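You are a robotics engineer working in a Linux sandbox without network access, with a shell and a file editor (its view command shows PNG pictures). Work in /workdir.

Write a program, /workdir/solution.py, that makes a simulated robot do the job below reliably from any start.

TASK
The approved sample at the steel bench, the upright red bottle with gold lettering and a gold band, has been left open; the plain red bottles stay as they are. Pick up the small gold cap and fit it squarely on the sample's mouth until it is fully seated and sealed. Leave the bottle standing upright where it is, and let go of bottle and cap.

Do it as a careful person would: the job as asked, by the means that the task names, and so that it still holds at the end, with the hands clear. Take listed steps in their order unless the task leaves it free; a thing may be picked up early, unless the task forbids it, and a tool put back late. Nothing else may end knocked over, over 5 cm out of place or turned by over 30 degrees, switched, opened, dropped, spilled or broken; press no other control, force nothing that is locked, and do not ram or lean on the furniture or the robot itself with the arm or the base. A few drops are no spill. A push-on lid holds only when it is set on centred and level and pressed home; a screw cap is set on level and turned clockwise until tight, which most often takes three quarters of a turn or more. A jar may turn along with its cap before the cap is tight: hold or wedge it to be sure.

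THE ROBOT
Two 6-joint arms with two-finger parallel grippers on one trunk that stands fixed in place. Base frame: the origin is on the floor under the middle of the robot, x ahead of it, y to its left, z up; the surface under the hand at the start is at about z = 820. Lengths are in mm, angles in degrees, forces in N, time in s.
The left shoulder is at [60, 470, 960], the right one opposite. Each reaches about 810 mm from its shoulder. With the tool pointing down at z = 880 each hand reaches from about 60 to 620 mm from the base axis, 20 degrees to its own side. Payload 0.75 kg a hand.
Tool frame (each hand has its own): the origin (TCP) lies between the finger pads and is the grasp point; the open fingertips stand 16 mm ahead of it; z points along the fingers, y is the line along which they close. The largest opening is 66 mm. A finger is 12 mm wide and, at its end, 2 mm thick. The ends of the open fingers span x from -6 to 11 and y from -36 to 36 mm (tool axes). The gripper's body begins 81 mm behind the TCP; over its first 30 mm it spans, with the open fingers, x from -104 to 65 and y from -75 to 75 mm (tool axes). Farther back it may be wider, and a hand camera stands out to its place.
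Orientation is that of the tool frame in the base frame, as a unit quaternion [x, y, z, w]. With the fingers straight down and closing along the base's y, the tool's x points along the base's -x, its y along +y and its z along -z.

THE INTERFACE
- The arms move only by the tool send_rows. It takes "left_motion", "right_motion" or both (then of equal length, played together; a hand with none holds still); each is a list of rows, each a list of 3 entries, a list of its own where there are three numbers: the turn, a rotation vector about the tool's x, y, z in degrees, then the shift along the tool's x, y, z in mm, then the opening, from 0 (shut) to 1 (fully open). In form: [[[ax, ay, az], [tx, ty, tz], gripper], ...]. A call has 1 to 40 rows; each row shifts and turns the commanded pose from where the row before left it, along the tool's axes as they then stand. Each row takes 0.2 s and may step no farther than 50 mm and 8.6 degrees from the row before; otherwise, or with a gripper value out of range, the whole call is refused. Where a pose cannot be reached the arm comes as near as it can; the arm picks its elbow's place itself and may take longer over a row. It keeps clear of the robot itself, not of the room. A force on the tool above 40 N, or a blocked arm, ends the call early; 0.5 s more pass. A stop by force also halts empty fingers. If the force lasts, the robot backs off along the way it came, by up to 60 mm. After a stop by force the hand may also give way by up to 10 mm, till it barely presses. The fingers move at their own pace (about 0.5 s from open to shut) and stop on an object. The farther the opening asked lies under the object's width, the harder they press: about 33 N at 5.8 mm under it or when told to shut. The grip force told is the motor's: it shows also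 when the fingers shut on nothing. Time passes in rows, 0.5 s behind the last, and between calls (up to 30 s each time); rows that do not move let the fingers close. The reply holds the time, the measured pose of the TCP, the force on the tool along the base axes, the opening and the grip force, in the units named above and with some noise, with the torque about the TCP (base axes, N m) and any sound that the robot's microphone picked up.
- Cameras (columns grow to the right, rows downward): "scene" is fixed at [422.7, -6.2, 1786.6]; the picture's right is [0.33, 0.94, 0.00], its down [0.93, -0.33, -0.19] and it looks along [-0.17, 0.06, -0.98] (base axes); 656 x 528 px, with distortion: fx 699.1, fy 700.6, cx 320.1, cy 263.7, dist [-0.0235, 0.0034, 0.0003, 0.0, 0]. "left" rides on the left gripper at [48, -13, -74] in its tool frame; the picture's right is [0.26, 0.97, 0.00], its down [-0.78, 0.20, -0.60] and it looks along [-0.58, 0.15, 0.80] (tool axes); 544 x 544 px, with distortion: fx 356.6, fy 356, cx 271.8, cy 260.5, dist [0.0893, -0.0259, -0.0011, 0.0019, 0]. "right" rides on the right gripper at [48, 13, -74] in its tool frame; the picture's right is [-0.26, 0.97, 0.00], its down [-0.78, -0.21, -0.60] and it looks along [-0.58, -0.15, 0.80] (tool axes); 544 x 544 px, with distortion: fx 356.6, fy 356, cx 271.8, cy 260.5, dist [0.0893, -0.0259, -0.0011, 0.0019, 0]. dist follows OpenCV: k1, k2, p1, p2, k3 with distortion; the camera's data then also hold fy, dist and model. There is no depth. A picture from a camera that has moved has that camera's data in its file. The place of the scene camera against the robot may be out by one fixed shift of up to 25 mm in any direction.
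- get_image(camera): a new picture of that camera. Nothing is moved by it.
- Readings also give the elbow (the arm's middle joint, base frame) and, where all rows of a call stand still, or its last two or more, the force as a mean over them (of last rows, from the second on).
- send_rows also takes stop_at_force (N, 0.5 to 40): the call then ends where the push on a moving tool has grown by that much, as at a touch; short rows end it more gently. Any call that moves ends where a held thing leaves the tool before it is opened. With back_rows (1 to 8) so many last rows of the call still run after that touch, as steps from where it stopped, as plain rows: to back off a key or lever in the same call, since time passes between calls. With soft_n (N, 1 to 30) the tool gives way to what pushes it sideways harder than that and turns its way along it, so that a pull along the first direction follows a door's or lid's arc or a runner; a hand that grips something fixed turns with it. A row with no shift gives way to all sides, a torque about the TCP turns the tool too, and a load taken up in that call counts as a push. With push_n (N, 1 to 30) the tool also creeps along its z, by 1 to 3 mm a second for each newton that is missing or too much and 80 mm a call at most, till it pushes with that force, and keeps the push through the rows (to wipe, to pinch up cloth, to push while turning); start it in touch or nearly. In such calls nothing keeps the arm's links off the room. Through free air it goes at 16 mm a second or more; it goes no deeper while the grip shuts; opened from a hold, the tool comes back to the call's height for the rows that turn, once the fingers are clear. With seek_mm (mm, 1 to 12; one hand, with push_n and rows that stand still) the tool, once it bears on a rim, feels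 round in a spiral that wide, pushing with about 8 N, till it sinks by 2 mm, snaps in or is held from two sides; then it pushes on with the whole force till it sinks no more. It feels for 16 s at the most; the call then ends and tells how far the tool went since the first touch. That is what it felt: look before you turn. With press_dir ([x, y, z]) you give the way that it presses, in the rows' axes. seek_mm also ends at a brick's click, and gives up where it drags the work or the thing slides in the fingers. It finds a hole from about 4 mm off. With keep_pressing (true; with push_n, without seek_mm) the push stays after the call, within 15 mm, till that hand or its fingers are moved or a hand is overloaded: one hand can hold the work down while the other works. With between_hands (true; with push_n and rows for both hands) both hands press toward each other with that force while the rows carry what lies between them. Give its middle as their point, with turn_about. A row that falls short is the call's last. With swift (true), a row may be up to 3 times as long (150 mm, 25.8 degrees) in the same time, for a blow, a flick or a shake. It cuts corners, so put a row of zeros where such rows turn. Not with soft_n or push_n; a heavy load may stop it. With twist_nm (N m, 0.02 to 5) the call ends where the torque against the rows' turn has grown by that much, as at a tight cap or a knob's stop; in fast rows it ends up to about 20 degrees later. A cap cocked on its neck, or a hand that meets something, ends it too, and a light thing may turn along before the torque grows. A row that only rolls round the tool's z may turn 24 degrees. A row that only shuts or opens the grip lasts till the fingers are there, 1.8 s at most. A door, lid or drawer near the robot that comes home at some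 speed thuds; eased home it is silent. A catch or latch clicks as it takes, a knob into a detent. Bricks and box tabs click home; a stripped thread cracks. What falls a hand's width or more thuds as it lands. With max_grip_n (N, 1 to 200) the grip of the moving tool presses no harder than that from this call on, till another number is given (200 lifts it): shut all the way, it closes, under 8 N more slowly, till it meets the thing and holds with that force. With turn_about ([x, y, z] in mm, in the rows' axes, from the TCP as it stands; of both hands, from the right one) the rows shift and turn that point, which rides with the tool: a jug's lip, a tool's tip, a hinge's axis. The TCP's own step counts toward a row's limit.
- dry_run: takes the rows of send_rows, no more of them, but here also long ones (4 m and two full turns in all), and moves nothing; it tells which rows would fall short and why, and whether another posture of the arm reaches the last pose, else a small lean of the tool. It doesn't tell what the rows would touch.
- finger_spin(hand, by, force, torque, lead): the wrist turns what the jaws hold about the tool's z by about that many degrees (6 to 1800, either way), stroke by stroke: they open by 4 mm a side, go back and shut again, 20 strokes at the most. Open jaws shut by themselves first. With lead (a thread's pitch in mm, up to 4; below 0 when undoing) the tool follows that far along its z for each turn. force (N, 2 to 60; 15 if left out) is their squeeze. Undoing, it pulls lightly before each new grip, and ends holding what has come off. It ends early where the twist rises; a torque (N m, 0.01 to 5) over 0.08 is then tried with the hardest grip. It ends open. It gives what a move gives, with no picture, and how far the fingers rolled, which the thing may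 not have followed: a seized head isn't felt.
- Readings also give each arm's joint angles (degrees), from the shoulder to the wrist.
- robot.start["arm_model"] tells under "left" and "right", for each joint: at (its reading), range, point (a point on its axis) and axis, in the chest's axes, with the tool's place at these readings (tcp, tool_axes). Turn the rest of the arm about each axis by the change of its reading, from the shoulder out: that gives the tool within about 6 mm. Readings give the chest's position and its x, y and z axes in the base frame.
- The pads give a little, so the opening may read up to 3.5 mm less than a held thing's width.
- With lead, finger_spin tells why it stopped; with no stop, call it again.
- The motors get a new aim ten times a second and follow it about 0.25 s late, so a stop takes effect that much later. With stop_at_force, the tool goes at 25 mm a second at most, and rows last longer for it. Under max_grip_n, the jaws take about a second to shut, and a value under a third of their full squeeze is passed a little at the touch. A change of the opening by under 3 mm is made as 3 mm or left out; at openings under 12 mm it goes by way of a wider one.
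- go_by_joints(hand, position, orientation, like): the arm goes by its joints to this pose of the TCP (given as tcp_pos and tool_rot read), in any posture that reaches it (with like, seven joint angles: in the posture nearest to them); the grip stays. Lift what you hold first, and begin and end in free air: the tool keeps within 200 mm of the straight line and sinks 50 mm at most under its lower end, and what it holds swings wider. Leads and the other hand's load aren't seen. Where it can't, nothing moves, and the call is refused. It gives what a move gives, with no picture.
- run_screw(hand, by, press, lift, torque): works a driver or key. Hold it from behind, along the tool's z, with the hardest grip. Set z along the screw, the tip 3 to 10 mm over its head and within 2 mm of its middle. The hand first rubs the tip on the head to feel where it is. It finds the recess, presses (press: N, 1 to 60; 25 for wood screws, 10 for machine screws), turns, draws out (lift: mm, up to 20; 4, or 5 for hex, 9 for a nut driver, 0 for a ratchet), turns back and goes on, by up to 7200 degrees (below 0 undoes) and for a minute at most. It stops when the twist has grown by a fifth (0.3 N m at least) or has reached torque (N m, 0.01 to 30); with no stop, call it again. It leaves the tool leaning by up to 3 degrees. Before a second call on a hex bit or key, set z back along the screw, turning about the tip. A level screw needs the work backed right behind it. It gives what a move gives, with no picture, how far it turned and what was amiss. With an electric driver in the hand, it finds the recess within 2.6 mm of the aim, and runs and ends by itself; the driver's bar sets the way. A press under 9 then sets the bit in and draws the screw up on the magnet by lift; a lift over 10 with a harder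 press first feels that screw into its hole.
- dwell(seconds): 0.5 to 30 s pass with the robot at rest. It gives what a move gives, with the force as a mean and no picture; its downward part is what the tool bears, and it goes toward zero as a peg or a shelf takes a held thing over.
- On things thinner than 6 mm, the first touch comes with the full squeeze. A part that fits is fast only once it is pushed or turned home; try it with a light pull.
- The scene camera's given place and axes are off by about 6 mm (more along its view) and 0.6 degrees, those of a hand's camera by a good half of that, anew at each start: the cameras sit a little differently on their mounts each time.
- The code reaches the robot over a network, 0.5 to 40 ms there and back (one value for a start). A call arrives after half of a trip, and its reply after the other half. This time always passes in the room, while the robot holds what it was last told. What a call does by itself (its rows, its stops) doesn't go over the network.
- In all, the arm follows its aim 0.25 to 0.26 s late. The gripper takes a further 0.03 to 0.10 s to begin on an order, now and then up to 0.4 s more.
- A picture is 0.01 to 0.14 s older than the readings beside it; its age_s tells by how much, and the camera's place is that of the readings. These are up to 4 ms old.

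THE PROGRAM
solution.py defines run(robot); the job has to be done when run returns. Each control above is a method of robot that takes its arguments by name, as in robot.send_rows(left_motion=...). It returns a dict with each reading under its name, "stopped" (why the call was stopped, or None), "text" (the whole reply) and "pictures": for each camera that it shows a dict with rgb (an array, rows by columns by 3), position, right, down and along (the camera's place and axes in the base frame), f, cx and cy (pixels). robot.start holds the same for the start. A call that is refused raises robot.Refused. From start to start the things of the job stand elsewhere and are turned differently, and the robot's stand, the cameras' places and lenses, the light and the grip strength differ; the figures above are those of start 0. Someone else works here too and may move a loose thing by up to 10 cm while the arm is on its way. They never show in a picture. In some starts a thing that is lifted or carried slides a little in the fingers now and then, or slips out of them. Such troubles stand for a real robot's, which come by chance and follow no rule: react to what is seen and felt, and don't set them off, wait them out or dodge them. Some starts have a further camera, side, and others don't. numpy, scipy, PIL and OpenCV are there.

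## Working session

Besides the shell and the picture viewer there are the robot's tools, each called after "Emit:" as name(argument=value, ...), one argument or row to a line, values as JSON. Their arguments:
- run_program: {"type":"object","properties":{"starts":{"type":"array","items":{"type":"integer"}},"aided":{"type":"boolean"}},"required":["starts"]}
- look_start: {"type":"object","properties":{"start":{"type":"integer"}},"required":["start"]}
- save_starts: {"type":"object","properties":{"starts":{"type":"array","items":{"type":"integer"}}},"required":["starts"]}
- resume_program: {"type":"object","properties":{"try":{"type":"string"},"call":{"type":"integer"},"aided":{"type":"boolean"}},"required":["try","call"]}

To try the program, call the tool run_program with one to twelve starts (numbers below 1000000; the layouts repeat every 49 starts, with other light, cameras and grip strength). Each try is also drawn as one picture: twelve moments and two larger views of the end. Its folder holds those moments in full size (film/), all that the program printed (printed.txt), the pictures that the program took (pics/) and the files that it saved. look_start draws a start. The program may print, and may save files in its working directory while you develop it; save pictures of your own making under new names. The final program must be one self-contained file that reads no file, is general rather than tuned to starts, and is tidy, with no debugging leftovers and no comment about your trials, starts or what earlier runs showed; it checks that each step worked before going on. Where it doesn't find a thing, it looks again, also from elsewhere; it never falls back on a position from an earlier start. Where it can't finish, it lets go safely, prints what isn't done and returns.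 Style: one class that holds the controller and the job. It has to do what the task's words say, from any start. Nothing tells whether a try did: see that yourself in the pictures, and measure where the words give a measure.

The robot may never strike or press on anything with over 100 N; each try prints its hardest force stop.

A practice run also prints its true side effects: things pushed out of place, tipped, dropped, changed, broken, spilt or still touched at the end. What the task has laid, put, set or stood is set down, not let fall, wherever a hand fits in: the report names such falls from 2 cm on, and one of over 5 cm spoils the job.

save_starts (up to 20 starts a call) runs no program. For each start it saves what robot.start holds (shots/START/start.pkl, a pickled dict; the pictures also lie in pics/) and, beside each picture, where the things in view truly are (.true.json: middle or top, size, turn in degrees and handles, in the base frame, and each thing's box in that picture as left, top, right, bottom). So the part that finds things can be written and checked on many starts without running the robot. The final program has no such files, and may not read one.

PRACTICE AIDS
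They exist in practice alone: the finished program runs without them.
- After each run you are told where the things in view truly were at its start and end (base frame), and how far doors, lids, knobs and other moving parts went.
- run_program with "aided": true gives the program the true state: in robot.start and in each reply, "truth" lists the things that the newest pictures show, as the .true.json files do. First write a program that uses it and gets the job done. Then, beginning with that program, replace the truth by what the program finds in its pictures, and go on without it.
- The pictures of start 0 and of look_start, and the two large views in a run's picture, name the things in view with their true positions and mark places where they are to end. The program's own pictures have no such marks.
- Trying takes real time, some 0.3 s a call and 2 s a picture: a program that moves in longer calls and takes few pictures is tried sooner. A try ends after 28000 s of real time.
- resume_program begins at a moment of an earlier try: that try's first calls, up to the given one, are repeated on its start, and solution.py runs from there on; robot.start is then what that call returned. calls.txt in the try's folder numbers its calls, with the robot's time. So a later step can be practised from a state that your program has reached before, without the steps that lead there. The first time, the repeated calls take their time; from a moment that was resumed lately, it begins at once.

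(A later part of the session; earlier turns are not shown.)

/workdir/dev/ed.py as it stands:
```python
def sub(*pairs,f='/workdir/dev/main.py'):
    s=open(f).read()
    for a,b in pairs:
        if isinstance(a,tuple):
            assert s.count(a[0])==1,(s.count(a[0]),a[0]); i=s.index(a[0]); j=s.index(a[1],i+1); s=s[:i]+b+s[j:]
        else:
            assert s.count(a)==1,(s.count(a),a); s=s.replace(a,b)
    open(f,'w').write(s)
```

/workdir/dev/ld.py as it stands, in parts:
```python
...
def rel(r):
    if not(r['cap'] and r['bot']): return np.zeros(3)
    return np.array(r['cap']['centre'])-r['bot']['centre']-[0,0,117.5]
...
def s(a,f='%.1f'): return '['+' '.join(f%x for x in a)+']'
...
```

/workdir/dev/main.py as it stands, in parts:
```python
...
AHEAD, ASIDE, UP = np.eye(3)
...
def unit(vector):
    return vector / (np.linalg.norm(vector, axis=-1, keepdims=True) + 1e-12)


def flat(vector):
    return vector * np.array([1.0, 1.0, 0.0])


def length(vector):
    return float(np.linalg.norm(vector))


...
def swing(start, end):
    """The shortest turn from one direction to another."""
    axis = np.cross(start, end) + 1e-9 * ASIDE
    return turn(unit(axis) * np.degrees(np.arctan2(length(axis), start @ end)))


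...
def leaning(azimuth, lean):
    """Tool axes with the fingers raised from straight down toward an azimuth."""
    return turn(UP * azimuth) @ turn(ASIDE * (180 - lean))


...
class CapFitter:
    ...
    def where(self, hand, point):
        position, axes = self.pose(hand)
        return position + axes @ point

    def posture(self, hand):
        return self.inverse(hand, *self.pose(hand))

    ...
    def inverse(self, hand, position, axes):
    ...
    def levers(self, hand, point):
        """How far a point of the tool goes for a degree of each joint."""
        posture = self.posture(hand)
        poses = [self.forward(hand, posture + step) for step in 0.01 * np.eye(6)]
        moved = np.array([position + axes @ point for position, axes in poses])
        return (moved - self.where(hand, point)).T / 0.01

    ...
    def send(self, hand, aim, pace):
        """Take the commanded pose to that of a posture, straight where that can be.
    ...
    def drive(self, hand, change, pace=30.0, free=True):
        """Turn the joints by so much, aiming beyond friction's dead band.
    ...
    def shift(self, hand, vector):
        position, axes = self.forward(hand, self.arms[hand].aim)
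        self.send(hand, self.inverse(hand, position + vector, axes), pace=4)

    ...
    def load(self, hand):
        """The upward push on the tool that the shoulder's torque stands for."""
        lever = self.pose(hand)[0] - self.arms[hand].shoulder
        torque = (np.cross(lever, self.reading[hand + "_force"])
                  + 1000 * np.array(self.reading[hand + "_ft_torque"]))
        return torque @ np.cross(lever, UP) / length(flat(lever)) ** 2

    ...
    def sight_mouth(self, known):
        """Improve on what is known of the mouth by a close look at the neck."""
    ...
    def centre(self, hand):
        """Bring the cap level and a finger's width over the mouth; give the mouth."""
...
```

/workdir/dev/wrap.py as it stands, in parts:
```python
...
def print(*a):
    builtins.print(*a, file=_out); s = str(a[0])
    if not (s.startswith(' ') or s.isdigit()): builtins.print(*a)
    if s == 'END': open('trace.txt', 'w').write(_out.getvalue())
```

```bash
cd /workdir; python3 dev/ld.py runs/016_start20 8 140 | cut -c1-170
```

```text
8 l move<travel [315.8 260.9 1110.0] F[-1 -2 7] L6 w66 lag[-0.0 -0.0 0.3 -0.1 -0.6 0.1] T[60.0 200.0 -226.5] 0 0
9 l move<travel [317.0 261.3 902.3] F[0 -1 7] L7 w66 lag[-0.2 0.1 0.3 -0.2 -0.4 0.2] T[60.0 200.0 -226.5] 0 0
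   10 l gold [460.1 150.6 822.8] ax[0.4 2.4] 0.88
   10 l gold [462.3 150.0 837.6] ax[-0.2 0.7] 0.15
11 l Jmove<approach [417.2 185.3 879.7] F[-9 8 5] L2 w66 lag[0.1 -0.1 -0.6 -0.1 -0.7 0.0] T[60.0 200.0 -226.5] 0 0
   12 l gold [458.8 150.8 825.1] ax[1.0 2.6] 0.81
   12 l gold [460.3 151.1 845.6] ax[-0.5 -0.5] 0.10
13 l move<approach [443.5 161.3 858.1] F[-9 8 6] L3 w66 lag[-0.1 -0.3 -0.9 0.1 -0.1 0.1] T[60.0 200.0 -226.5] 0 0
   14 l gold [457.2 150.8 825.0] ax[1.5 2.4] 0.76
   14 l gold [454.7 152.6 851.7] ax[0.2 0.2] 0.03
15 l move<pick [457.5 151.4 847.4] F[-9 9 5] L2 w66 lag[-0.0 -0.3 -0.7 0.1 -0.3 -0.0] T[60.0 200.0 -226.5] 0 0
16 l set_opening<pick [457.6 150.7 847.5] F[-9 8 4] L1 w35 lag[0.0 -0.3 -0.6 0.3 -0.1 -0.1] T[61.0 201.0 -225.5] 0 0
17 l Jmove<rise [459.0 150.9 1105.5] F[1 0 -10] L-9 w35 lag[-0.0 -2.2 -0.9 -0.1 0.1 -0.0] T[66.0 205.0 32.5] 1 0
   18 l gold [459.1 152.5 1083.3] ax[1.0 2.2] 0.81
19 l move<set_on [356.3 0.5 1087.7] F[-8 15 -6] L-1 w35 lag[-0.0 -0.4 -1.0 0.1 0.2 -0.2] T[-36.0 55.0 14.5] 4 0
20 r move<travel [289.9 -150.0 1095.7] F[-7 -10 -6] L-3 w66 lag[0.0 -0.1 -1.0 -0.1 -0.2 0.4] T[-36.0 55.0 14.5] 4 0
   21 l gold [357.5 2.4 1065.6] ax[-0.0 0.2] 0.82
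   22 r red [389.5 -53.1 1035.5] ax[-1.4 -0.3] 0.82
   22 r gold [352.1 1.5 1048.2] ax[-2.8 -1.1] 0.73
  CMP [-37.0 54.7 13.3] [-1.4 -0.8] T[-36.0 55.0 14.5] 4 0
23 l move<centre [391.8 -53.4 1091.0] F[-13 17 -9] L-4 w35 lag[0.2 -0.1 -1.1 -0.1 0.0 -0.1] T[-1.0 1.0 16.5] 2 0
   24 l gold [392.5 -52.0 1068.5] ax[1.6 1.2] 0.81
   24 l neck [392.8 -54.4 1051.6] ax[1.5 2.7] 2.76
   25 r red [389.6 -53.1 1035.6] ax[-1.4 -0.2] 0.82
   25 r gold [388.3 -50.7 1051.7] ax[-0.6 -1.2] 0.62
  CMP [-0.6 1.7 17.0] [0.4 -1.3] T[-1.0 1.0 16.5] 2 0
26 l lower<dip [391.7 -53.0 1086.1] F[1 -4 6] L5 w35 lag[0.0 -0.3 -0.2 0.1 -0.0 -0.0] T[-2.0 2.0 12.5] 2 0
27 l lower<dip [392.1 -53.8 1081.2] F[-2 4 2] L2 w35 lag[-0.1 -0.2 -0.5 0.0 -0.1 0.1] T[-1.0 1.0 7.5] 2 0
28 l lower<dip [392.5 -54.5 1079.1] F[-8 14 -3] L0 w35 lag[-0.1 -0.2 -0.9 0.0 0.0 0.1] T[-1.0 0.0 5.5] 2 0
29 l lower<dip [393.2 -55.3 1077.0] F[-10 19 -7] L-3 w35 lag[-0.2 -0.4 -0.9 0.0 -0.1 0.1] T[0.0 0.0 3.5] 3 0
   30 l gold [393.6 -53.5 1054.8] ax[2.3 -0.0] 0.82
   30 l neck [393.5 -54.4 1051.1] ax[-0.9 5.6] 2.29
  CMP [0.4 0.7 3.6] [1.9 -3.5] T[0.0 0.0 3.5] 3 0
31 l lower<dip [392.8 -56.2 1076.8] F[-11 20 -8] L-3 w35 lag[-0.2 -0.4 -0.7 0.0 -0.2 0.1] T[0.0 -1.0 2.5] 3 0
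32 l lower<dip [393.4 -56.7 1077.4] F[-2 5 2] L2 w35 lag[-0.2 -0.5 -0.2 -0.0 -0.4 0.2] T[0.0 -2.0 3.5] 2 0
33 l lower<dip [393.5 -57.9 1076.3] F[3 -4 7] L5 w35 lag[-0.2 -0.7 0.4 0.0 -0.5 0.1] T[0.0 -3.0 2.5] 2 0
34 l lower<dip [393.8 -58.2 1072.6] F[9 -14 12] L8 w34 lag[-0.1 -0.9 0.3 -0.1 0.3 0.0] T[0.0 -3.0 -0.5] 5 0
35 l lower<dip [393.0 -57.5 1070.2] F[11 -16 12] L8 w34 lag[-0.1 -1.0 0.5 -0.1 0.4 0.1] T[0.0 -3.0 -2.5] 11 1
36 l lower<dip [392.3 -56.2 1064.4] F[10 -16 10] L6 w34 lag[-0.0 -1.1 0.4 -0.3 0.3 -0.1] T[0.0 -2.0 -7.5] 20 1
37 l lower<dip [392.1 -56.0 1064.4] F[11 -18 12] L8 w34 lag[-0.0 -0.9 0.4 -0.2 0.4 -0.1] T[-1.0 -2.0 -7.5] 19 1
38 l lower<dip [392.2 -56.5 1064.2] F[9 -17 12] L9 w34 lag[0.0 -0.8 0.6 -0.1 0.4 -0.1] T[0.0 -3.0 -7.5] 19 1
39 l lower<dip [392.1 -56.2 1064.1] F[10 -18 14] L10 w34 lag[-0.0 -0.6 0.7 -0.0 0.4 0.0] T[-1.0 -2.0 -7.5] 19 1
   40 l gold [390.4 -49.8 1045.3] ax[8.0 -15.2] 0.79
41 l move<dip [394.5 -62.6 1085.4] F[-13 19 -8] L-3 w34 lag[-0.0 -0.6 -0.4 0.1 -0.4 0.3] T[0.0 -6.0 14.5] 17 0
   42 l gold [392.5 -55.6 1066.8] ax[5.8 -12.6] 0.74
   42 l neck [392.6 -53.8 1051.6] ax[2.1 2.0] 1.89
   43 r red [389.3 -52.7 1035.7] ax[-1.4 -0.3] 0.82
   43 r gold [389.7 -54.5 1049.7] ax[2.4 -15.0] 0.63
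  CMP [-0.6 -2.4 15.1] [3.9 -14.6] T[0.0 -6.0 14.5] 17 0
44 r move<travel [233.1 -264.5 1139.5] F[6 8 6] L1 w66 lag[-0.0 -1.0 -0.3 -0.1 0.3 0.1] T[0.0 -6.0 14.5] 17 0
45 l move<rise [374.4 -30.0 1102.1] F[12 -18 5] L-0 w34 lag[-0.1 -2.8 0.3 -0.2 -0.1 0.3] T[-19.0 26.0 31.5] 18 0
46 l move<travel [456.6 152.8 1111.9] F[13 -12 6] L-0 w34 lag[0.1 -2.1 -0.1 -0.2 -0.2 0.0] T[62.0 208.0 41.5] 16 0
47 l Jmove<travel [456.5 149.0 908.9] F[2 -1 6] L5 w34 lag[0.0 -0.2 0.1 0.0 -0.2 0.3] T[59.0 201.0 -161.5] 16 0
48 l Jmove<set_down [461.8 147.1 864.1] F[-11 8 4] L1 w34 lag[0.0 -0.1 -0.9 0.3 -0.3 -0.3] T[64.0 199.0 -206.5] 16 0
49 l lower<set_down [462.1 146.9 863.3] F[-0 -1 3] L4 w34 lag[-0.1 -0.2 -0.0 -0.1 -0.1 0.2] T[64.0 199.0 -207.5] 16 0
50 l lower<set_down [462.0 146.9 860.1] F[4 -2 7] L7 w34 lag[-0.2 -0.1 0.0 -0.0 -0.4 0.3] T[64.0 198.0 -210.5] 16 0
51 l lower<set_down [461.5 146.4 856.8] F[2 1 6] L5 w34 lag[-0.3 -0.1 -0.1 -0.1 -0.3 0.3] T[64.0 198.0 -213.5] 16 0
52 l lower<set_down [461.7 146.3 852.1] F[0 0 7] L7 w34 lag[-0.3 -0.3 -0.1 -0.1 -0.3 0.3] T[64.0 198.0 -218.5] 17 0
53 l lower<set_down [460.9 145.6 849.2] F[1 2 6] L5 w34 lag[-0.3 -0.2 -0.2 -0.1 -0.2 0.4] T[63.0 197.0 -221.5] 17 0
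54 l lower<set_down [461.7 145.0 849.0] F[-3 3 10] L8 w34 lag[-0.3 0.1 -0.3 -0.2 0.0 0.4] T[63.0 196.0 -221.5] 16 0
55 l lower<set_down [462.2 144.2 848.8] F[-6 4 11] L9 w34 lag[-0.2 0.3 -0.2 0.1 -0.1 0.2] T[64.0 196.0 -221.5] 16 0
56 l lower<set_down [462.8 143.7 848.7] F[-2 2 13] L12 w34 lag[-0.2 0.5 -0.0 0.0 0.2 0.3] T[64.0 195.0 -221.5] 15 0
57 l let_go<set_down [463.3 143.5 849.1] F[-1 3 1] L-0 w34 lag[0.2 -1.2 -0.3 0.1 -0.2 -0.4] T[65.0 195.0 -221.5] 15 0
58 l set_opening<let_go [463.0 143.2 849.1] F[-4 2 -1] L-2 w66 lag[0.1 -1.2 -0.3 0.2 -0.2 -0.2] T[68.0 193.0 -226.5] 0 0
59 l Jmove<let_go [463.7 143.7 882.7] F[-2 2 -10] L-10 w66 lag[0.0 -2.4 -0.9 -0.1 0.5 -0.1] T[68.0 193.0 -226.5] 0 0
60 l Jmove<rise [462.7 145.3 1110.6] F[1 0 -9] L-9 w66 lag[-0.1 -1.9 -1.3 0.1 0.5 0.2] T[68.0 193.0 -226.5] 0 0
61 l move<travel [229.7 265.3 1143.2] F[8 -6 6] L-0 w66 lag[0.3 -1.1 -0.2 0.1 0.2 -0.4] T[68.0 193.0 -226.5] 0 0
63 r move<travel [269.1 -81.1 1096.5] F[-7 -12 -8] L-4 w66 lag[-0.1 -0.1 -1.2 -0.1 -0.2 0.4] T[68.0 193.0 -226.5] 0 0
   64 r red [404.5 21.1 994.8] ax[-1.1 -1.2] 0.12
   64 r red [391.2 -51.2 1036.3] ax[-1.7 0.2] 0.80
   64 r gold [391.8 -51.3 1013.8] ax[-1.7 0.2] 0.00
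   64 r gold [391.8 -51.3 1013.8] ax[-1.7 0.2] 0.00
   capped False square False lettering 0.180
66 r move<travel [231.8 -263.8 1142.2] F[6 10 8] L2 w66 lag[-0.3 -1.0 0.0 -0.3 -0.1 0.5] T[68.0 193.0 -226.5] 0 0
67 l move<travel [324.4 254.8 1110.8] F[-1 -1 6] L6 w66 lag[-0.2 0.2 -0.2 -0.3 -0.3 0.4] T[68.0 193.0 -226.5] 0 0
68 l move<travel [323.9 252.7 902.6] F[2 0 8] L7 w66 lag[0.1 0.3 -0.1 -0.1 -0.5 0.2] T[68.0 193.0 -226.5] 0 0
   69 l gold [467.9 143.9 822.6] ax[0.7 2.4] 0.87
   69 l gold [471.0 142.6 845.0] ax[-1.1 -2.3] 0.10
70 l Jmove<approach [426.9 177.3 880.5] F[-9 7 5] L2 w66 lag[0.1 -0.1 -0.7 0.0 -0.6 0.3] T[68.0 193.0 -226.5] 0 0
   71 l gold [466.3 144.0 824.9] ax[1.3 2.4] 0.81
   71 l gold [468.6 143.5 849.4] ax[0.5 -1.4] 0.06
72 l move<approach [454.3 156.1 858.5] F[-9 8 5] L2 w66 lag[-0.3 -0.3 -0.6 -0.3 -0.4 0.2] T[68.0 193.0 -226.5] 0 0
   73 l gold [465.4 143.8 825.2] ax[1.5 2.4] 0.76
   73 l gold [466.4 144.7 849.1] ax[0.6 0.5] 0.08
74 l move<pick [465.4 144.3 847.4] F[-12 8 4] L2 w66 lag[-0.3 -0.2 -0.6 -0.2 -0.2 0.4] T[68.0 193.0 -226.5] 0 0
75 l set_opening<pick [465.3 144.5 847.0] F[-9 9 6] L3 w34 lag[-0.3 -0.3 -0.7 -0.1 -0.1 0.3] T[69.0 194.0 -225.5] 0 0
76 l Jmove<rise [466.6 143.8 1101.7] F[1 -0 -9] L-8 w34 lag[-0.1 -2.2 -0.9 0.0 0.0 0.3] T[74.0 197.0 28.5] 1 0
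   77 l gold [466.7 145.0 1079.9] ax[1.5 2.2] 0.81
78 l move<set_on [356.3 2.5 1089.4] F[-7 13 -5] L-2 w34 lag[-0.3 -0.3 -0.9 -0.2 -0.2 0.2] T[-36.0 57.0 16.5] 4 0
79 r move<travel [289.6 -149.4 1098.1] F[-7 -12 -7] L-3 w66 lag[-0.0 0.1 -0.9 -0.0 -0.5 0.3] T[-36.0 57.0 16.5] 4 0
   80 l gold [357.9 3.8 1067.6] ax[0.1 0.0] 0.80
   81 r red [389.5 -52.7 1035.8] ax[-1.3 -0.2] 0.83
   81 r gold [352.7 3.3 1050.3] ax[-2.8 -1.3] 0.72
  CMP [-36.5 56.1 15.1] [-1.5 -1.1] T[-36.0 57.0 16.5] 4 0
82 l move<centre [391.2 -53.0 1090.0] F[-12 19 -8] L-3 w34 lag[0.2 -0.0 -1.3 -0.2 0.2 -0.0] T[-1.0 1.0 16.5] 2 0
   83 l gold [392.3 -51.9 1068.2] ax[1.5 1.3] 0.81
   83 l neck [392.7 -53.8 1051.4] ax[1.8 2.5] 1.94
   84 r red [389.1 -52.9 1035.8] ax[-1.4 -0.3] 0.83
   84 r gold [387.6 -51.6 1051.8] ax[-1.1 -0.9] 0.63
  CMP [-0.8 1.2 16.8] [-0.0 -0.9] T[-1.0 1.0 16.5] 2 0
85 l lower<dip [391.1 -52.9 1086.5] F[2 -4 7] L5 w34 lag[-0.1 -0.1 -0.5 -0.2 0.0 0.3] T[-2.0 1.0 13.5] 2 0
86 l lower<dip [391.7 -53.6 1083.9] F[1 1 5] L4 w34 lag[-0.2 -0.0 -0.6 -0.1 0.0 0.3] T[-1.0 0.0 10.5] 2 0
87 l lower<dip [392.4 -54.8 1081.4] F[1 -0 6] L6 w34 lag[-0.2 -0.2 -0.5 -0.1 0.1 0.3] T[0.0 -1.0 8.5] 2 0
   88 l gold [393.5 -54.0 1059.6] ax[1.5 1.3] 0.82
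   88 l neck [393.4 -53.8 1051.5] ax[3.0 2.1] 2.16
  CMP [0.0 -0.5 8.1] [-0.5 -0.9] T[0.0 -1.0 8.5] 2 0
89 l lower<dip [392.1 -55.0 1078.5] F[4 -3 7] L6 w34 lag[-0.2 -0.3 -0.3 -0.1 -0.1 0.4] T[-1.0 -1.0 5.5] 2 0
90 l lower<dip [391.9 -54.8 1076.3] F[4 -4 7] L6 w34 lag[-0.2 -0.3 -0.3 -0.1 -0.1 0.3] T[-1.0 -1.0 2.5] 2 0
91 l lower<dip [391.8 -55.0 1073.6] F[3 -3 7] L6 w34 lag[-0.1 -0.3 -0.3 -0.1 -0.0 0.2] T[-1.0 -1.0 0.5] 2 0
92 l lower<dip [392.1 -55.4 1072.8] F[4 -7 9] L7 w34 lag[-0.1 -0.3 -0.1 -0.1 0.1 0.3] T[-1.0 -1.0 -0.5] 2 0
93 l lower<dip [392.5 -56.1 1071.6] F[5 -10 11] L9 w34 lag[-0.1 -0.4 0.3 -0.3 0.2 0.3] T[-1.0 -2.0 -1.5] 4 0
94 l lower<dip [390.9 -54.1 1062.1] F[4 -7 6] L5 w34 lag[-0.0 -0.5 -0.4 -0.4 0.2 0.3] T[-2.0 -1.0 -10.5] 12 1
95 l lower<dip [391.4 -54.3 1061.4] F[5 -8 7] L5 w34 lag[-0.0 -0.3 -0.3 -0.2 0.2 0.3] T[-2.0 -1.0 -10.5] 12 1
96 l lower<dip [391.9 -54.5 1060.9] F[3 -7 8] L6 w34 lag[0.0 -0.2 -0.3 -0.1 0.3 0.2] T[-1.0 -1.0 -10.5] 12 1
97 l lower<dip [392.0 -55.0 1060.5] F[2 -5 8] L6 w34 lag[0.1 -0.2 0.2 -0.2 -0.1 0.1] T[-1.0 -1.0 -11.5] 11 1
   98 l gold [391.6 -49.9 1040.8] ax[2.7 -7.6] 0.76
99 l bear_down<set_on [392.2 -55.1 1057.1] F[-1 2 6] L6 w34 lag[-0.1 0.2 -0.3 -0.1 0.5 0.1] T[-1.0 -1.0 -14.5] 9 0
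100 l bear_down<set_on [391.8 -54.2 1050.9] F[-1 1 7] L7 w34 lag[-0.1 0.5 -0.0 0.2 0.6 0.0] T[-1.0 0.0 -20.5] 5 1
101 l bear_down<set_on [391.7 -54.1 1050.1] F[2 -3 11] L11 w34 lag[-0.1 1.0 0.1 0.3 0.8 -0.2] T[-1.0 0.0 -21.5] 5 1
102 l bear_down<set_on [391.6 -54.3 1049.6] F[-2 4 12] L13 w34 lag[-0.1 1.6 0.2 0.1 1.3 -0.1] T[-2.0 0.0 -21.5] 4 1
103 l let_go<set_on [393.2 -54.7 1051.2] F[2 -4 3] L2 w34 lag[-0.1 -1.1 -0.5 -0.1 0.2 -0.1] T[-1.0 0.0 -20.5] 4 0
104 l set_opening<let_go [393.0 -54.8 1051.2] F[3 -4 2] L1 w66 lag[-0.1 -1.1 -0.4 -0.0 0.1 -0.2] T[0.0 0.0 -21.5] 0 0
105 l move<let_go [393.4 -55.3 1081.2] F[0 3 -9] L-8 w66 lag[-0.0 -2.3 -1.3 0.1 0.2 -0.3] T[0.0 0.0 -21.5] 0 0
106 l move<rise [371.7 -21.5 1108.6] F[12 -17 5] L-0 w66 lag[0.1 -2.2 -0.4 -0.2 0.3 -0.3] T[0.0 0.0 -21.5] 0 0
107 l move<travel [230.0 264.5 1146.5] F[6 -11 9] L1 w66 lag[0.4 -1.2 0.1 0.2 0.0 -0.5] T[0.0 0.0 -21.5] 0 0
108 r move<travel [233.5 -262.8 1139.7] F[7 10 8] L1 w66 lag[-0.2 -1.0 -0.2 -0.2 0.2 0.2] T[0.0 0.0 -21.5] 0 0
110 r move<travel [271.8 -83.9 1099.0] F[-6 -12 -8] L-4 w66 lag[0.1 0.1 -0.9 0.0 -0.3 0.1] T[0.0 0.0 -21.5] 0 0
   111 r red [375.9 18.4 1079.1] ax[0.3 -0.2] 0.11
   111 r red [391.2 -50.6 1036.0] ax[-1.5 0.3] 0.76
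   111 r gold [391.3 -50.9 1014.4] ax[-0.7 1.0] 0.90
   111 r gold [390.1 -51.7 1015.3] ax[-0.7 1.1] 0.90
   capped True square True lettering 0.183
112 r move<travel [292.6 -147.5 1094.5] F[8 12 5] L-0 w66 lag[0.1 -1.8 0.2 0.4 -0.3 -0.2] T[0.0 0.0 -21.5] 0 0
   113 r gold [389.5 -52.5 1013.8] ax[-0.6 0.9] 0.89
   113 r gold [391.5 -49.4 1036.1] ax[-3.3 2.8] 0.12
114 r move<approach [355.1 -95.4 1074.2] F[2 3 6] L5 w66 lag[-0.0 -0.1 -0.2 0.1 -0.0 -0.1] T[0.0 0.0 -21.5] 0 0
   115 r gold [393.2 -51.4 1014.6] ax[-0.6 1.2] 0.89
   115 r gold [392.5 -51.2 1038.6] ax[-1.4 -2.9] 0.13
116 r move<approach [381.0 -64.4 1072.1] F[-10 -12 -8] L-5 w66 lag[-0.1 -0.1 -1.0 0.0 0.4 0.0] T[0.0 0.0 -21.5] 0 0
   117 r gold [393.8 -51.7 1015.7] ax[-0.6 1.2] 0.90
   117 r gold [394.6 -50.3 1038.8] ax[2.8 -2.6] 0.10
118 r set_opening<press_on_top [381.6 -64.6 1071.5] F[-8 -10 -6] L-3 w0 lag[-0.0 -0.3 -0.7 -0.1 -0.0 0.0] T[0.0 0.0 -21.5] 0 0
119 r move<press_on_top [391.3 -54.7 1069.7] F[-10 -13 -8] L-3 w0 lag[-0.1 -0.3 -0.6 0.3 -0.4 -0.1] T[0.0 0.0 -21.5] 0 0
120 r lower<press_on_top [391.5 -54.3 1069.2] F[2 3 8] L6 w0 lag[0.0 -0.2 0.0 -0.0 -0.2 0.0] T[0.0 0.0 -21.5] 0 0
121 r lower<press_on_top [391.7 -54.2 1068.1] F[5 6 10] L8 w0 lag[0.1 -0.3 0.4 -0.1 -0.4 -0.0] T[0.0 0.0 -21.5] 0 0
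122 r lower<press_on_top [391.8 -54.1 1067.8] F[8 10 14] L11 w0 lag[0.1 -0.2 0.5 -0.1 0.1 -0.0] T[0.0 1.0 -21.5] 1 0
123 r lower<press_on_top [391.4 -54.4 1067.7] F[9 10 16] L12 w0 lag[0.2 -0.1 0.7 -0.0 0.2 -0.1] T[0.0 0.0 -21.5] 0 0
124 r bear_down<press_on_top [391.4 -54.4 1067.7] F[-3 -3 4] L6 w0 lag[0.0 0.2 0.2 0.1 0.2 -0.0] T[0.0 0.0 -21.5] 0 0
125 r bear_down<press_on_top [391.7 -54.3 1067.3] F[8 10 19] L16 w0 lag[-0.0 0.7 0.6 0.3 0.8 -0.0] T[0.0 0.0 -21.5] 1 0
126 r bear_down<press_on_top [391.2 -54.8 1067.1] F[5 8 19] L18 w0 lag[0.0 1.3 0.9 0.2 1.2 -0.0] T[0.0 0.0 -21.5] 1 0
127 r bear_down<press_on_top [390.6 -55.3 1066.5] F[10 11 27] L24 w0 lag[0.1 1.8 1.3 0.1 1.5 -0.3] T[0.0 0.0 -22.5] 0 0 heard: snap
128 r press_on_top<advance [390.8 -55.2 1067.0] F[6 6 5] L3 w0 lag[0.0 -0.9 -0.5 0.1 0.1 -0.0] T[0.0 0.0 -22.5] 0 0
129 r move<press_on_top [390.4 -55.6 1079.3] F[-11 -13 -6] L-2 w0 lag[0.1 -0.0 -1.1 -0.0 0.4 0.0] T[0.0 0.0 -22.5] 0 0
130 r set_opening<press_on_top [390.6 -56.0 1079.4] F[1 1 1] L0 w66 lag[0.1 -0.1 -1.0 0.1 0.1 -0.1] T[0.0 0.0 -22.5] 0 0
131 r move<rise [389.6 -56.1 1109.1] F[-1 -0 -7] L-7 w66 lag[-0.0 -1.6 -1.0 -0.0 0.1 0.1] T[0.0 0.0 -22.5] 0 0
132 r move<travel [231.8 -264.2 1141.2] F[7 10 8] L1 w66 lag[-0.3 -0.8 -0.6 0.2 0.6 0.0] T[0.0 0.0 -22.5] 0 0
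134 r move<travel [271.2 -84.9 1097.8] F[-7 -13 -8] L-4 w66 lag[0.0 0.1 -1.3 -0.1 -0.0 0.4] T[0.0 0.0 -22.5] 0 0
   135 r red [374.9 15.9 1088.2] ax[-0.6 -1.3] 0.11
   135 r red [391.0 -51.0 1036.0] ax[-1.6 0.2] 0.77
   135 r gold [390.8 -51.4 1013.3] ax[-0.7 0.8] 0.90
   135 r gold [389.9 -52.0 1013.9] ax[-0.7 0.9] 0.90
   capped True square True lettering 0.181
136 r move<travel [234.0 -263.2 1143.4] F[6 9 8] L2 w66 lag[0.0 -1.3 0.3 0.3 -0.1 -0.2] T[0.0 0.0 -22.5] 0 0
```

```bash
cd /workdir; python3 dev/ld.py runs/016_start32 50 88 | cut -c1-170
```

```text
50 r move<pick [383.5 65.2 840.5] F[-10 -18 5] L1 w66 lag[-0.3 -0.4 -0.9 -0.3 0.1 0.1] T[-22.0 221.0 -226.5] 0 0
51 r set_opening<pick [385.6 65.9 841.2] F[-4 -9 3] L1 w36 lag[-0.1 -0.6 -0.5 -0.2 -0.1 0.2] T[-22.0 222.0 -225.5] 1 0
52 r move<rise [334.7 -22.1 1096.3] F[0 0 -10] L-10 w36 lag[0.3 -2.3 -1.0 -0.2 -0.3 -0.2] T[-68.0 130.0 30.5] 3 0
   53 r gold [334.3 -21.7 1075.0] ax[2.7 -0.5] 0.80
54 r move<set_on [359.1 -194.1 1108.9] F[10 12 6] L-0 w36 lag[0.0 -1.7 0.2 0.0 -0.6 -0.2] T[-44.0 -43.0 40.5] 5 0
55 r move<set_on [357.2 -194.2 1103.5] F[1 0 8] L7 w36 lag[0.3 0.1 -0.1 0.1 0.1 -0.5] T[-46.0 -43.0 34.5] 5 0
56 l move<travel [277.6 33.7 1118.1] F[-6 16 -9] L-5 w66 lag[-0.3 -0.3 -0.9 -0.0 0.0 -0.2] T[-46.0 -43.0 34.5] 5 0
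   57 r gold [357.8 -193.8 1081.9] ax[-0.4 -0.2] 0.79
   58 l red [409.8 -158.3 1056.7] ax[-7.4 -1.1] 0.84
   58 l gold [356.9 -198.5 1084.0] ax[-9.8 2.6] 0.69
  CMP [-49.0 -39.4 34.7] [-2.3 3.7] T[-46.0 -43.0 34.5] 5 0
59 r move<centre [405.6 -153.7 1086.0] F[-12 -9 -6] L-3 w36 lag[-0.4 -0.1 -0.8 0.0 -0.5 0.3] T[1.0 -1.0 15.5] 0 0
   60 r gold [405.6 -151.9 1064.7] ax[2.0 -3.8] 0.80
   60 r neck [403.5 -150.3 1049.7] ax[1.1 -5.1] 1.87
   61 l red [410.6 -159.5 1056.4] ax[-7.2 -1.4] 0.84
   61 l gold [406.8 -157.1 1072.5] ax[-7.2 -1.4] 0.70
  CMP [1.6 -0.4 15.1] [0.4 0.7] T[1.0 -1.0 16.5] 0 0
62 r lower<dip [405.9 -153.4 1086.4] F[0 0 6] L6 w36 lag[0.0 -0.1 0.1 -0.1 -0.4 -0.2] T[1.0 -1.0 16.5] 0 0
63 r lower<dip [405.1 -153.3 1082.6] F[3 1 8] L6 w36 lag[0.2 -0.2 0.2 0.1 -0.5 -0.3] T[0.0 0.0 12.5] 0 0
64 r lower<dip [403.5 -152.1 1079.5] F[3 2 8] L6 w36 lag[0.1 -0.2 0.0 0.0 -0.4 -0.2] T[-1.0 1.0 9.5] 0 0
   65 r gold [403.5 -150.3 1058.5] ax[1.8 -3.8] 0.81
   65 r neck [404.7 -150.4 1048.4] ax[1.4 -4.0] 2.16
  CMP [-1.0 0.8 9.4] [0.3 0.5] T[-1.0 1.0 9.5] 0 0
66 r lower<dip [403.7 -151.9 1077.4] F[0 2 7] L6 w36 lag[0.0 -0.1 0.1 -0.1 -0.4 -0.2] T[-1.0 1.0 7.5] 0 0
67 r lower<dip [403.7 -151.3 1073.8] F[0 3 8] L6 w36 lag[-0.1 -0.2 0.1 -0.0 -0.4 -0.3] T[-1.0 2.0 3.5] 0 0
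68 r lower<dip [404.5 -151.8 1072.7] F[1 2 8] L7 w36 lag[-0.0 -0.2 0.1 -0.0 -0.3 -0.3] T[-1.0 1.0 2.5] 0 0
69 r lower<dip [404.6 -151.7 1069.9] F[3 4 9] L7 w36 lag[-0.1 -0.2 0.1 -0.1 -0.1 -0.1] T[-1.0 1.0 -0.5] 0 0
70 r lower<dip [405.1 -151.3 1069.6] F[4 5 12] L10 w36 lag[-0.1 -0.2 0.4 0.1 0.0 -0.2] T[0.0 2.0 -0.5] 1 0
71 r lower<dip [405.7 -151.1 1068.6] F[7 8 15] L12 w36 lag[-0.1 -0.3 0.7 0.2 0.1 -0.1] T[0.0 3.0 -0.5] 4 0
72 r lower<dip [405.0 -151.6 1068.0] F[8 10 17] L13 w36 lag[-0.1 -0.2 0.9 0.3 0.2 -0.2] T[0.0 2.0 -1.5] 4 0
   73 r gold [405.4 -150.5 1047.5] ax[1.1 0.3] 0.72
74 r move<dip [403.7 -151.0 1081.0] F[1 0 -8] L-9 w36 lag[-0.0 -2.1 -1.1 -0.2 0.1 0.0] T[-1.0 2.0 11.5] 4 0
75 r move<dip [404.8 -151.0 1085.6] F[2 2 -8] L-9 w36 lag[-0.1 -2.2 -0.7 0.0 -0.2 -0.3] T[0.0 3.0 16.5] 4 0
   76 r gold [405.1 -149.9 1065.2] ax[1.0 0.1] 0.72
   76 r neck [404.3 -150.4 1049.0] ax[0.8 -4.6] 1.89
   77 l red [410.0 -158.5 1056.6] ax[-7.4 -1.2] 0.84
   77 l gold [406.6 -155.3 1072.5] ax[-8.4 2.4] 0.70
  CMP [0.4 1.6 16.1] [-0.4 4.2] T[0.0 3.0 16.5] 4 0
78 r move<centre [404.0 -153.5 1086.7] F[12 12 6] L1 w36 lag[-0.1 -2.0 0.1 0.0 -0.5 -0.4] T[-2.0 1.0 16.5] 1 0
   79 r gold [404.2 -150.8 1066.6] ax[1.6 -4.4] 0.73
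   79 r neck [405.2 -150.9 1050.1] ax[1.1 -4.8] 2.34
  CMP [-1.0 1.2 16.9] [0.3 -0.1] T[-2.0 1.0 16.5] 1 0
80 r lower<dip [404.6 -153.3 1085.1] F[-3 -0 3] L4 w36 lag[0.2 -0.2 -0.2 0.2 0.1 -0.8] T[-1.0 1.0 15.5] 1 0
81 r lower<dip [404.4 -153.6 1083.7] F[2 3 8] L6 w36 lag[0.1 -0.2 0.2 0.2 -0.5 -0.7] T[-1.0 1.0 13.5] 1 0
82 r lower<dip [404.1 -153.9 1080.4] F[1 2 8] L7 w36 lag[0.2 -0.0 -0.2 0.2 -0.1 -0.8] T[-2.0 1.0 10.5] 1 0
83 r lower<dip [404.4 -153.7 1079.2] F[0 1 8] L6 w36 lag[0.2 0.0 -0.1 0.2 -0.2 -0.8] T[-2.0 1.0 9.5] 1 0
   84 r gold [404.4 -150.8 1058.9] ax[1.3 -4.6] 0.75
   84 r neck [405.9 -151.3 1049.4] ax[1.4 -4.7] 1.50
  CMP [-1.3 1.0 9.4] [-0.0 -0.2] T[-2.0 1.0 9.5] 1 0
85 r lower<dip [405.4 -153.0 1076.0] F[1 2 9] L7 w36 lag[0.1 -0.1 0.0 0.1 -0.2 -0.7] T[-1.0 2.0 5.5] 1 0
86 r lower<dip [404.9 -153.2 1073.1] F[1 2 7] L6 w36 lag[-0.0 -0.1 -0.0 0.0 -0.2 -0.5] T[-1.0 2.0 3.5] 1 0
87 r lower<dip [405.5 -153.3 1072.5] F[-0 2 8] L6 w36 lag[-0.1 -0.1 -0.0 0.0 0.0 -0.4] T[-1.0 2.0 2.5] 1 0
```

```bash
cd /workdir; cat > dev/st.py <<'E'
from ld import *
import main as M
rows=[]
for run in sorted(sum([glob.glob('runs/'+a) for a in sys.argv[1:]],[])):
    try: L,F=load(run)
    except Exception: continue
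    for i,r in enumerate(L):
        if 'gap' in r and 'hand' in L[i-1] and 'lower<dip' in L[i-1]['tag']:
            h=L[i-1]['hand'];fs=[f for f in F if f['n']==r['n']]
            cap=[f for f in fs if f['solid']=='gold'][0]['out']
            pose=lambda q:(np.array(q[h+'_tcp_pos']),M.Rotation.from_quat(q[h+'_tool_rot']).as_matrix())
            p,A=pose(L[i-1]);rim=(cap['origin']-p)@A
            out=M.unit(M.flat(p-[60,470 if h=='left' else -470,960]));B=np.array([out,np.cross(M.UP,out),M.UP])
            j=i+1;tr=[]
            while j<len(L) and 'lower<dip' in L[j]['tag']:
                q,Q=pose(L[j]);g=r['gap']+q+Q@rim-cap['origin'];tr.append((B@g,B@rel(L[j]),L[j]['cap']['tilt'] if L[j]['cap'] else 0));j+=1
            k=next((k for k,t in enumerate(tr) if t[0][2]<0.8),len(tr)-1)
            print(run[5:].ljust(13),h[0],'look',s(B@r['gap']),'T',s(B@rel(r)),'entry',s(tr[k][0][:2]),'T',s(tr[k][1]),'tilt',tr[k][2],max(t[2] for t in tr),'end',s(tr[-1][1]),'steps',k+1,len(tr))
            rows.append(np.r_[tr[k][0][:2],tr[k][1][:2],(B@r['gap']-B@rel(r))])
rows=np.array(rows);print('mean',s(rows.mean(0),'%.2f'),'rms',s(np.sqrt((rows**2).mean(0)),'%.2f'))
E
python3 dev/st.py '015*' '016*'
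cat > dev/dist.py <<'E'
from ld import *
for run in sorted(sum([glob.glob('runs/'+a) for a in sys.argv[1:]],[])):
    try: L,F=load(run)
    except Exception: continue
    for a,b in zip(L,L[1:]):
        if not(a.get('cap') and b.get('cap') and a.get('bot')): continue
        A,B=a['reading'],b['reading']
        held=[h for h in('left','right') if 5<A[h+'_gripper_width']<50]
        d=np.array(b['cap']['centre'])-a['cap']['centre']
        if not held and np.linalg.norm(d)>5: print(run,b['n'],b['tag'],'cap moved',d)
        if np.linalg.norm(np.array(b['bot']['centre'])-a['bot']['centre'])>3: print(run,b['n'],b['tag'],'bottle moved')
        if b.get('stopped'): print(run,b['n'],b['tag'],b['stopped'])
        for l in b['text'].split('\n'):
            if l.startswith('heard') and 'snap' not in l: print(run,b['n'],l)
E
python3 dev/dist.py '01[3-6]*'
```

```text
015_start13   l look [-0.3 1.5 9.6] T [-0.4 1.3 9.5] entry [-0.1 0.2] T [0.0 0.0 -1.5] tilt 1 2 end [0.5 0.9 -21.5] steps 7 19
015_start2    l look [1.2 -0.2 4.4] T [1.4 0.4 4.5] entry [0.9 0.2] T [0.5 0.9 0.5] tilt 1 1 end [-0.9 0.5 -7.5] steps 2 8
015_start5    r look [-0.5 0.5 9.2] T [-1.3 1.5 10.5] entry [-0.3 0.4] T [-0.7 0.7 -1.5] tilt 3 3 end [0.1 1.4 -22.5] steps 6 16
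015_start9    r look [0.2 0.5 8.1] T [0.0 1.4 8.5] entry [-0.1 -0.1] T [-0.7 0.7 0.5] tilt 1 2 end [0.7 0.7 -21.5] steps 7 24
016_start16   l look [-0.5 -0.4 7.6] T [-0.5 -0.9 7.5] entry [-0.4 0.3] T [0.0 0.0 0.5] tilt 0 1 end [0.0 0.0 -21.5] steps 4 16
016_start17   r look [0.2 1.2 8.6] T [-0.6 2.1 8.5] entry [0.6 0.2] T [0.0 0.0 -0.5] tilt 1 2 end [0.7 0.7 -21.5] steps 7 17
016_start18   l look [0.9 0.3 9.0] T [0.9 -0.5 9.5] entry [-0.1 -0.3] T [-0.5 -0.9 0.5] tilt 1 1 end [0.9 -0.5 -21.5] steps 2 13
016_start19   r look [-0.8 -0.2 8.7] T [-1.4 -0.0 9.5] entry [-0.3 -0.0] T [-0.7 -0.7 2.5] tilt 1 1 end [0.0 0.0 -21.5] steps 6 18
016_start20   l look [-0.4 0.7 3.6] T [0.0 0.0 3.5] entry [2.8 -0.3] T [2.5 -1.6 -0.5] tilt 5 20 end [1.2 -1.9 -7.5] steps 4 9
016_start20   l look [0.5 -0.3 8.1] T [0.8 -0.5 8.5] entry [0.3 -0.9] T [0.3 -1.4 0.5] tilt 2 12 end [0.3 -1.4 -11.5] steps 3 9
016_start21   r look [0.1 -0.4 9.2] T [-0.7 -0.7 9.5] entry [0.2 -1.4] T [-0.8 -2.1 0.5] tilt 1 1 end [0.7 -0.7 -21.5] steps 4 17
016_start22   l look [0.2 -0.2 7.2] T [0.8 -0.5 7.5] entry [-0.6 -0.3] T [0.0 0.0 0.5] tilt 1 1 end [0.8 -0.5 -21.5] steps 2 12
016_start23   l look [0.7 0.1 8.5] T [0.0 0.0 8.5] entry [-0.7 0.1] T [-0.9 0.5 -1.5] tilt 0 0 end [0.0 0.0 -21.5] steps 4 15
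016_start24   l look [-0.3 0.3 7.5] T [0.0 0.0 7.5] entry [0.5 0.2] T [0.5 0.9 0.5] tilt 1 1 end [1.4 0.4 -21.5] steps 3 12
016_start31   r look [-0.7 -1.9 8.4] T [-0.8 -2.1 9.5] entry [-0.1 -0.1] T [-0.7 -0.7 1.5] tilt 1 2 end [-0.1 -1.4 -22.5] steps 10 21
016_start32   r look [-0.2 1.3 9.4] T [-0.1 1.4 9.5] entry [1.0 0.8] T [-0.1 1.4 -0.5] tilt 0 4 end [1.4 1.5 -1.5] steps 4 7
016_start32   r look [-0.3 1.6 9.4] T [-0.8 2.1 9.5] entry [0.2 0.5] T [-0.7 0.7 -0.5] tilt 1 2 end [0.7 0.7 -21.5] steps 5 15
016_start5    r look [-0.1 1.0 9.2] T [-0.6 2.2 9.5] entry [0.1 0.5] T [-1.3 1.5 0.5] tilt 3 3 end [0.0 0.0 -22.5] steps 4 14
mean [0.22 0.01 -0.18 -0.01 0.18 -0.08 -0.31] rms [0.81 0.50 0.85 1.00 0.48 0.60 0.50]
runs/014_start5 47 move<travel<watch stopped in row 10 (left hand): the force on the tool passed its limit at 40 N (the readings are from after the stop) (hand on the other arm); the commanded pose is now the measured one
runs/014_start5 48 move<travel<watch stopped in row 5 (left hand): the force on the tool passed its limit at 40 N (the readings are from after the stop) (hand on the other arm); the commanded pose is now the measured one
runs/014_start5 87 let_go<press_home bottle moved
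runs/016_start17 51 set_opening<pick<fetch_cap cap moved [ 5. -4.  1.]
runs/016_start18 16 set_opening<pick<fetch_cap cap moved [4. 4. 1.]
runs/016_start19 50 set_opening<pick<fetch_cap cap moved [ 4. -4.  1.]
runs/016_start21 24 set_opening<pick<hand_over cap moved [-4. -4.  1.]
runs/016_start31 51 set_opening<pick<fetch_cap cap moved [ 3. -4.  1.]
```

```bash
cd /workdir; cat > dev/e.py <<'E'
from ed import sub
sub((('    def shift(self, hand, vector):','    def load(self, hand):'),'''    def descent(self, hand):
        """The joints' turns that sink the tool by a millimetre."""
        position, axes = self.pose(hand)
        return self.inverse(hand, position - UP, axes) - self.posture(hand)

    def lower(self, hand, point, place, tolerance=3.0):
        """Sink a point of the tool to a place in small steps; tell if it met something.

        While shoulder and elbow keep turning one way, their friction does not
        show, so sideways errors are mended by the azimuth and the wrist alone.
        """
        arm = self.arms[hand]
        if not arm.sinking:
            self.drive(hand, self.descent(hand) * (0, 1, 1, 0, 1, 0), pace=8, free=False)
        unmet, snapped = 0.0, self.snapped
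        for _ in range(24):
            before = self.where(hand, point)
            error = flat(place - before)
            step = np.clip((before - place)[2], 0, 3)
            if unmet > 6.5 or self.snapped != snapped or step < 1 and length(error) < tolerance:
                break
            ways = np.c_[self.descent(hand), np.eye(6)[:, [0, 4]]]
            amounts = np.linalg.solve(self.levers(hand, point) @ ways, 0.7 * error - step * UP)
            self.send(hand, arm.aim + ways @ amounts.clip((0, -1, -1), (6, 1, 1)), pace=4)
            sunk = (before - self.where(hand, point))[2]
            unmet = 0.0 if sunk > 0.6 * step else unmet + step - sunk
        arm.sinking = True
        return unmet > 6.5

'''),
('''        mouth = self.centre(hand)
        self.lower(hand, self.held.rim, mouth.origin + bias + 9 * UP, tolerance=1.5)
        place = self.sight_mouth(mouth).origin + bias
''','''        mouth = self.centre(hand)
        self.lower(hand, self.held.rim, self.plumbed(mouth) + bias + 9 * UP, tolerance=1.5)
        place = self.plumbed(self.sight_mouth(mouth)) + bias
'''),
('''    def dip(self, hand, bias):''','''    def plumbed(self, mouth):
        """Where the rim has to go to meet a mouth that the tilted camera shows leaning."""
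        rim = self.where(self.carrier, self.held.rim)
        return rim + swing(mouth.axis, UP) @ (mouth.origin - rim)

    def dip(self, hand, bias):'''),
)
E
cd dev; python3 e.py; cd ..;grep -n "self.shift" dev/main.py;  cat dev/main.py dev/wrap.py > solution.py; python3 -c "import solution"
```

```text
(no output)
```

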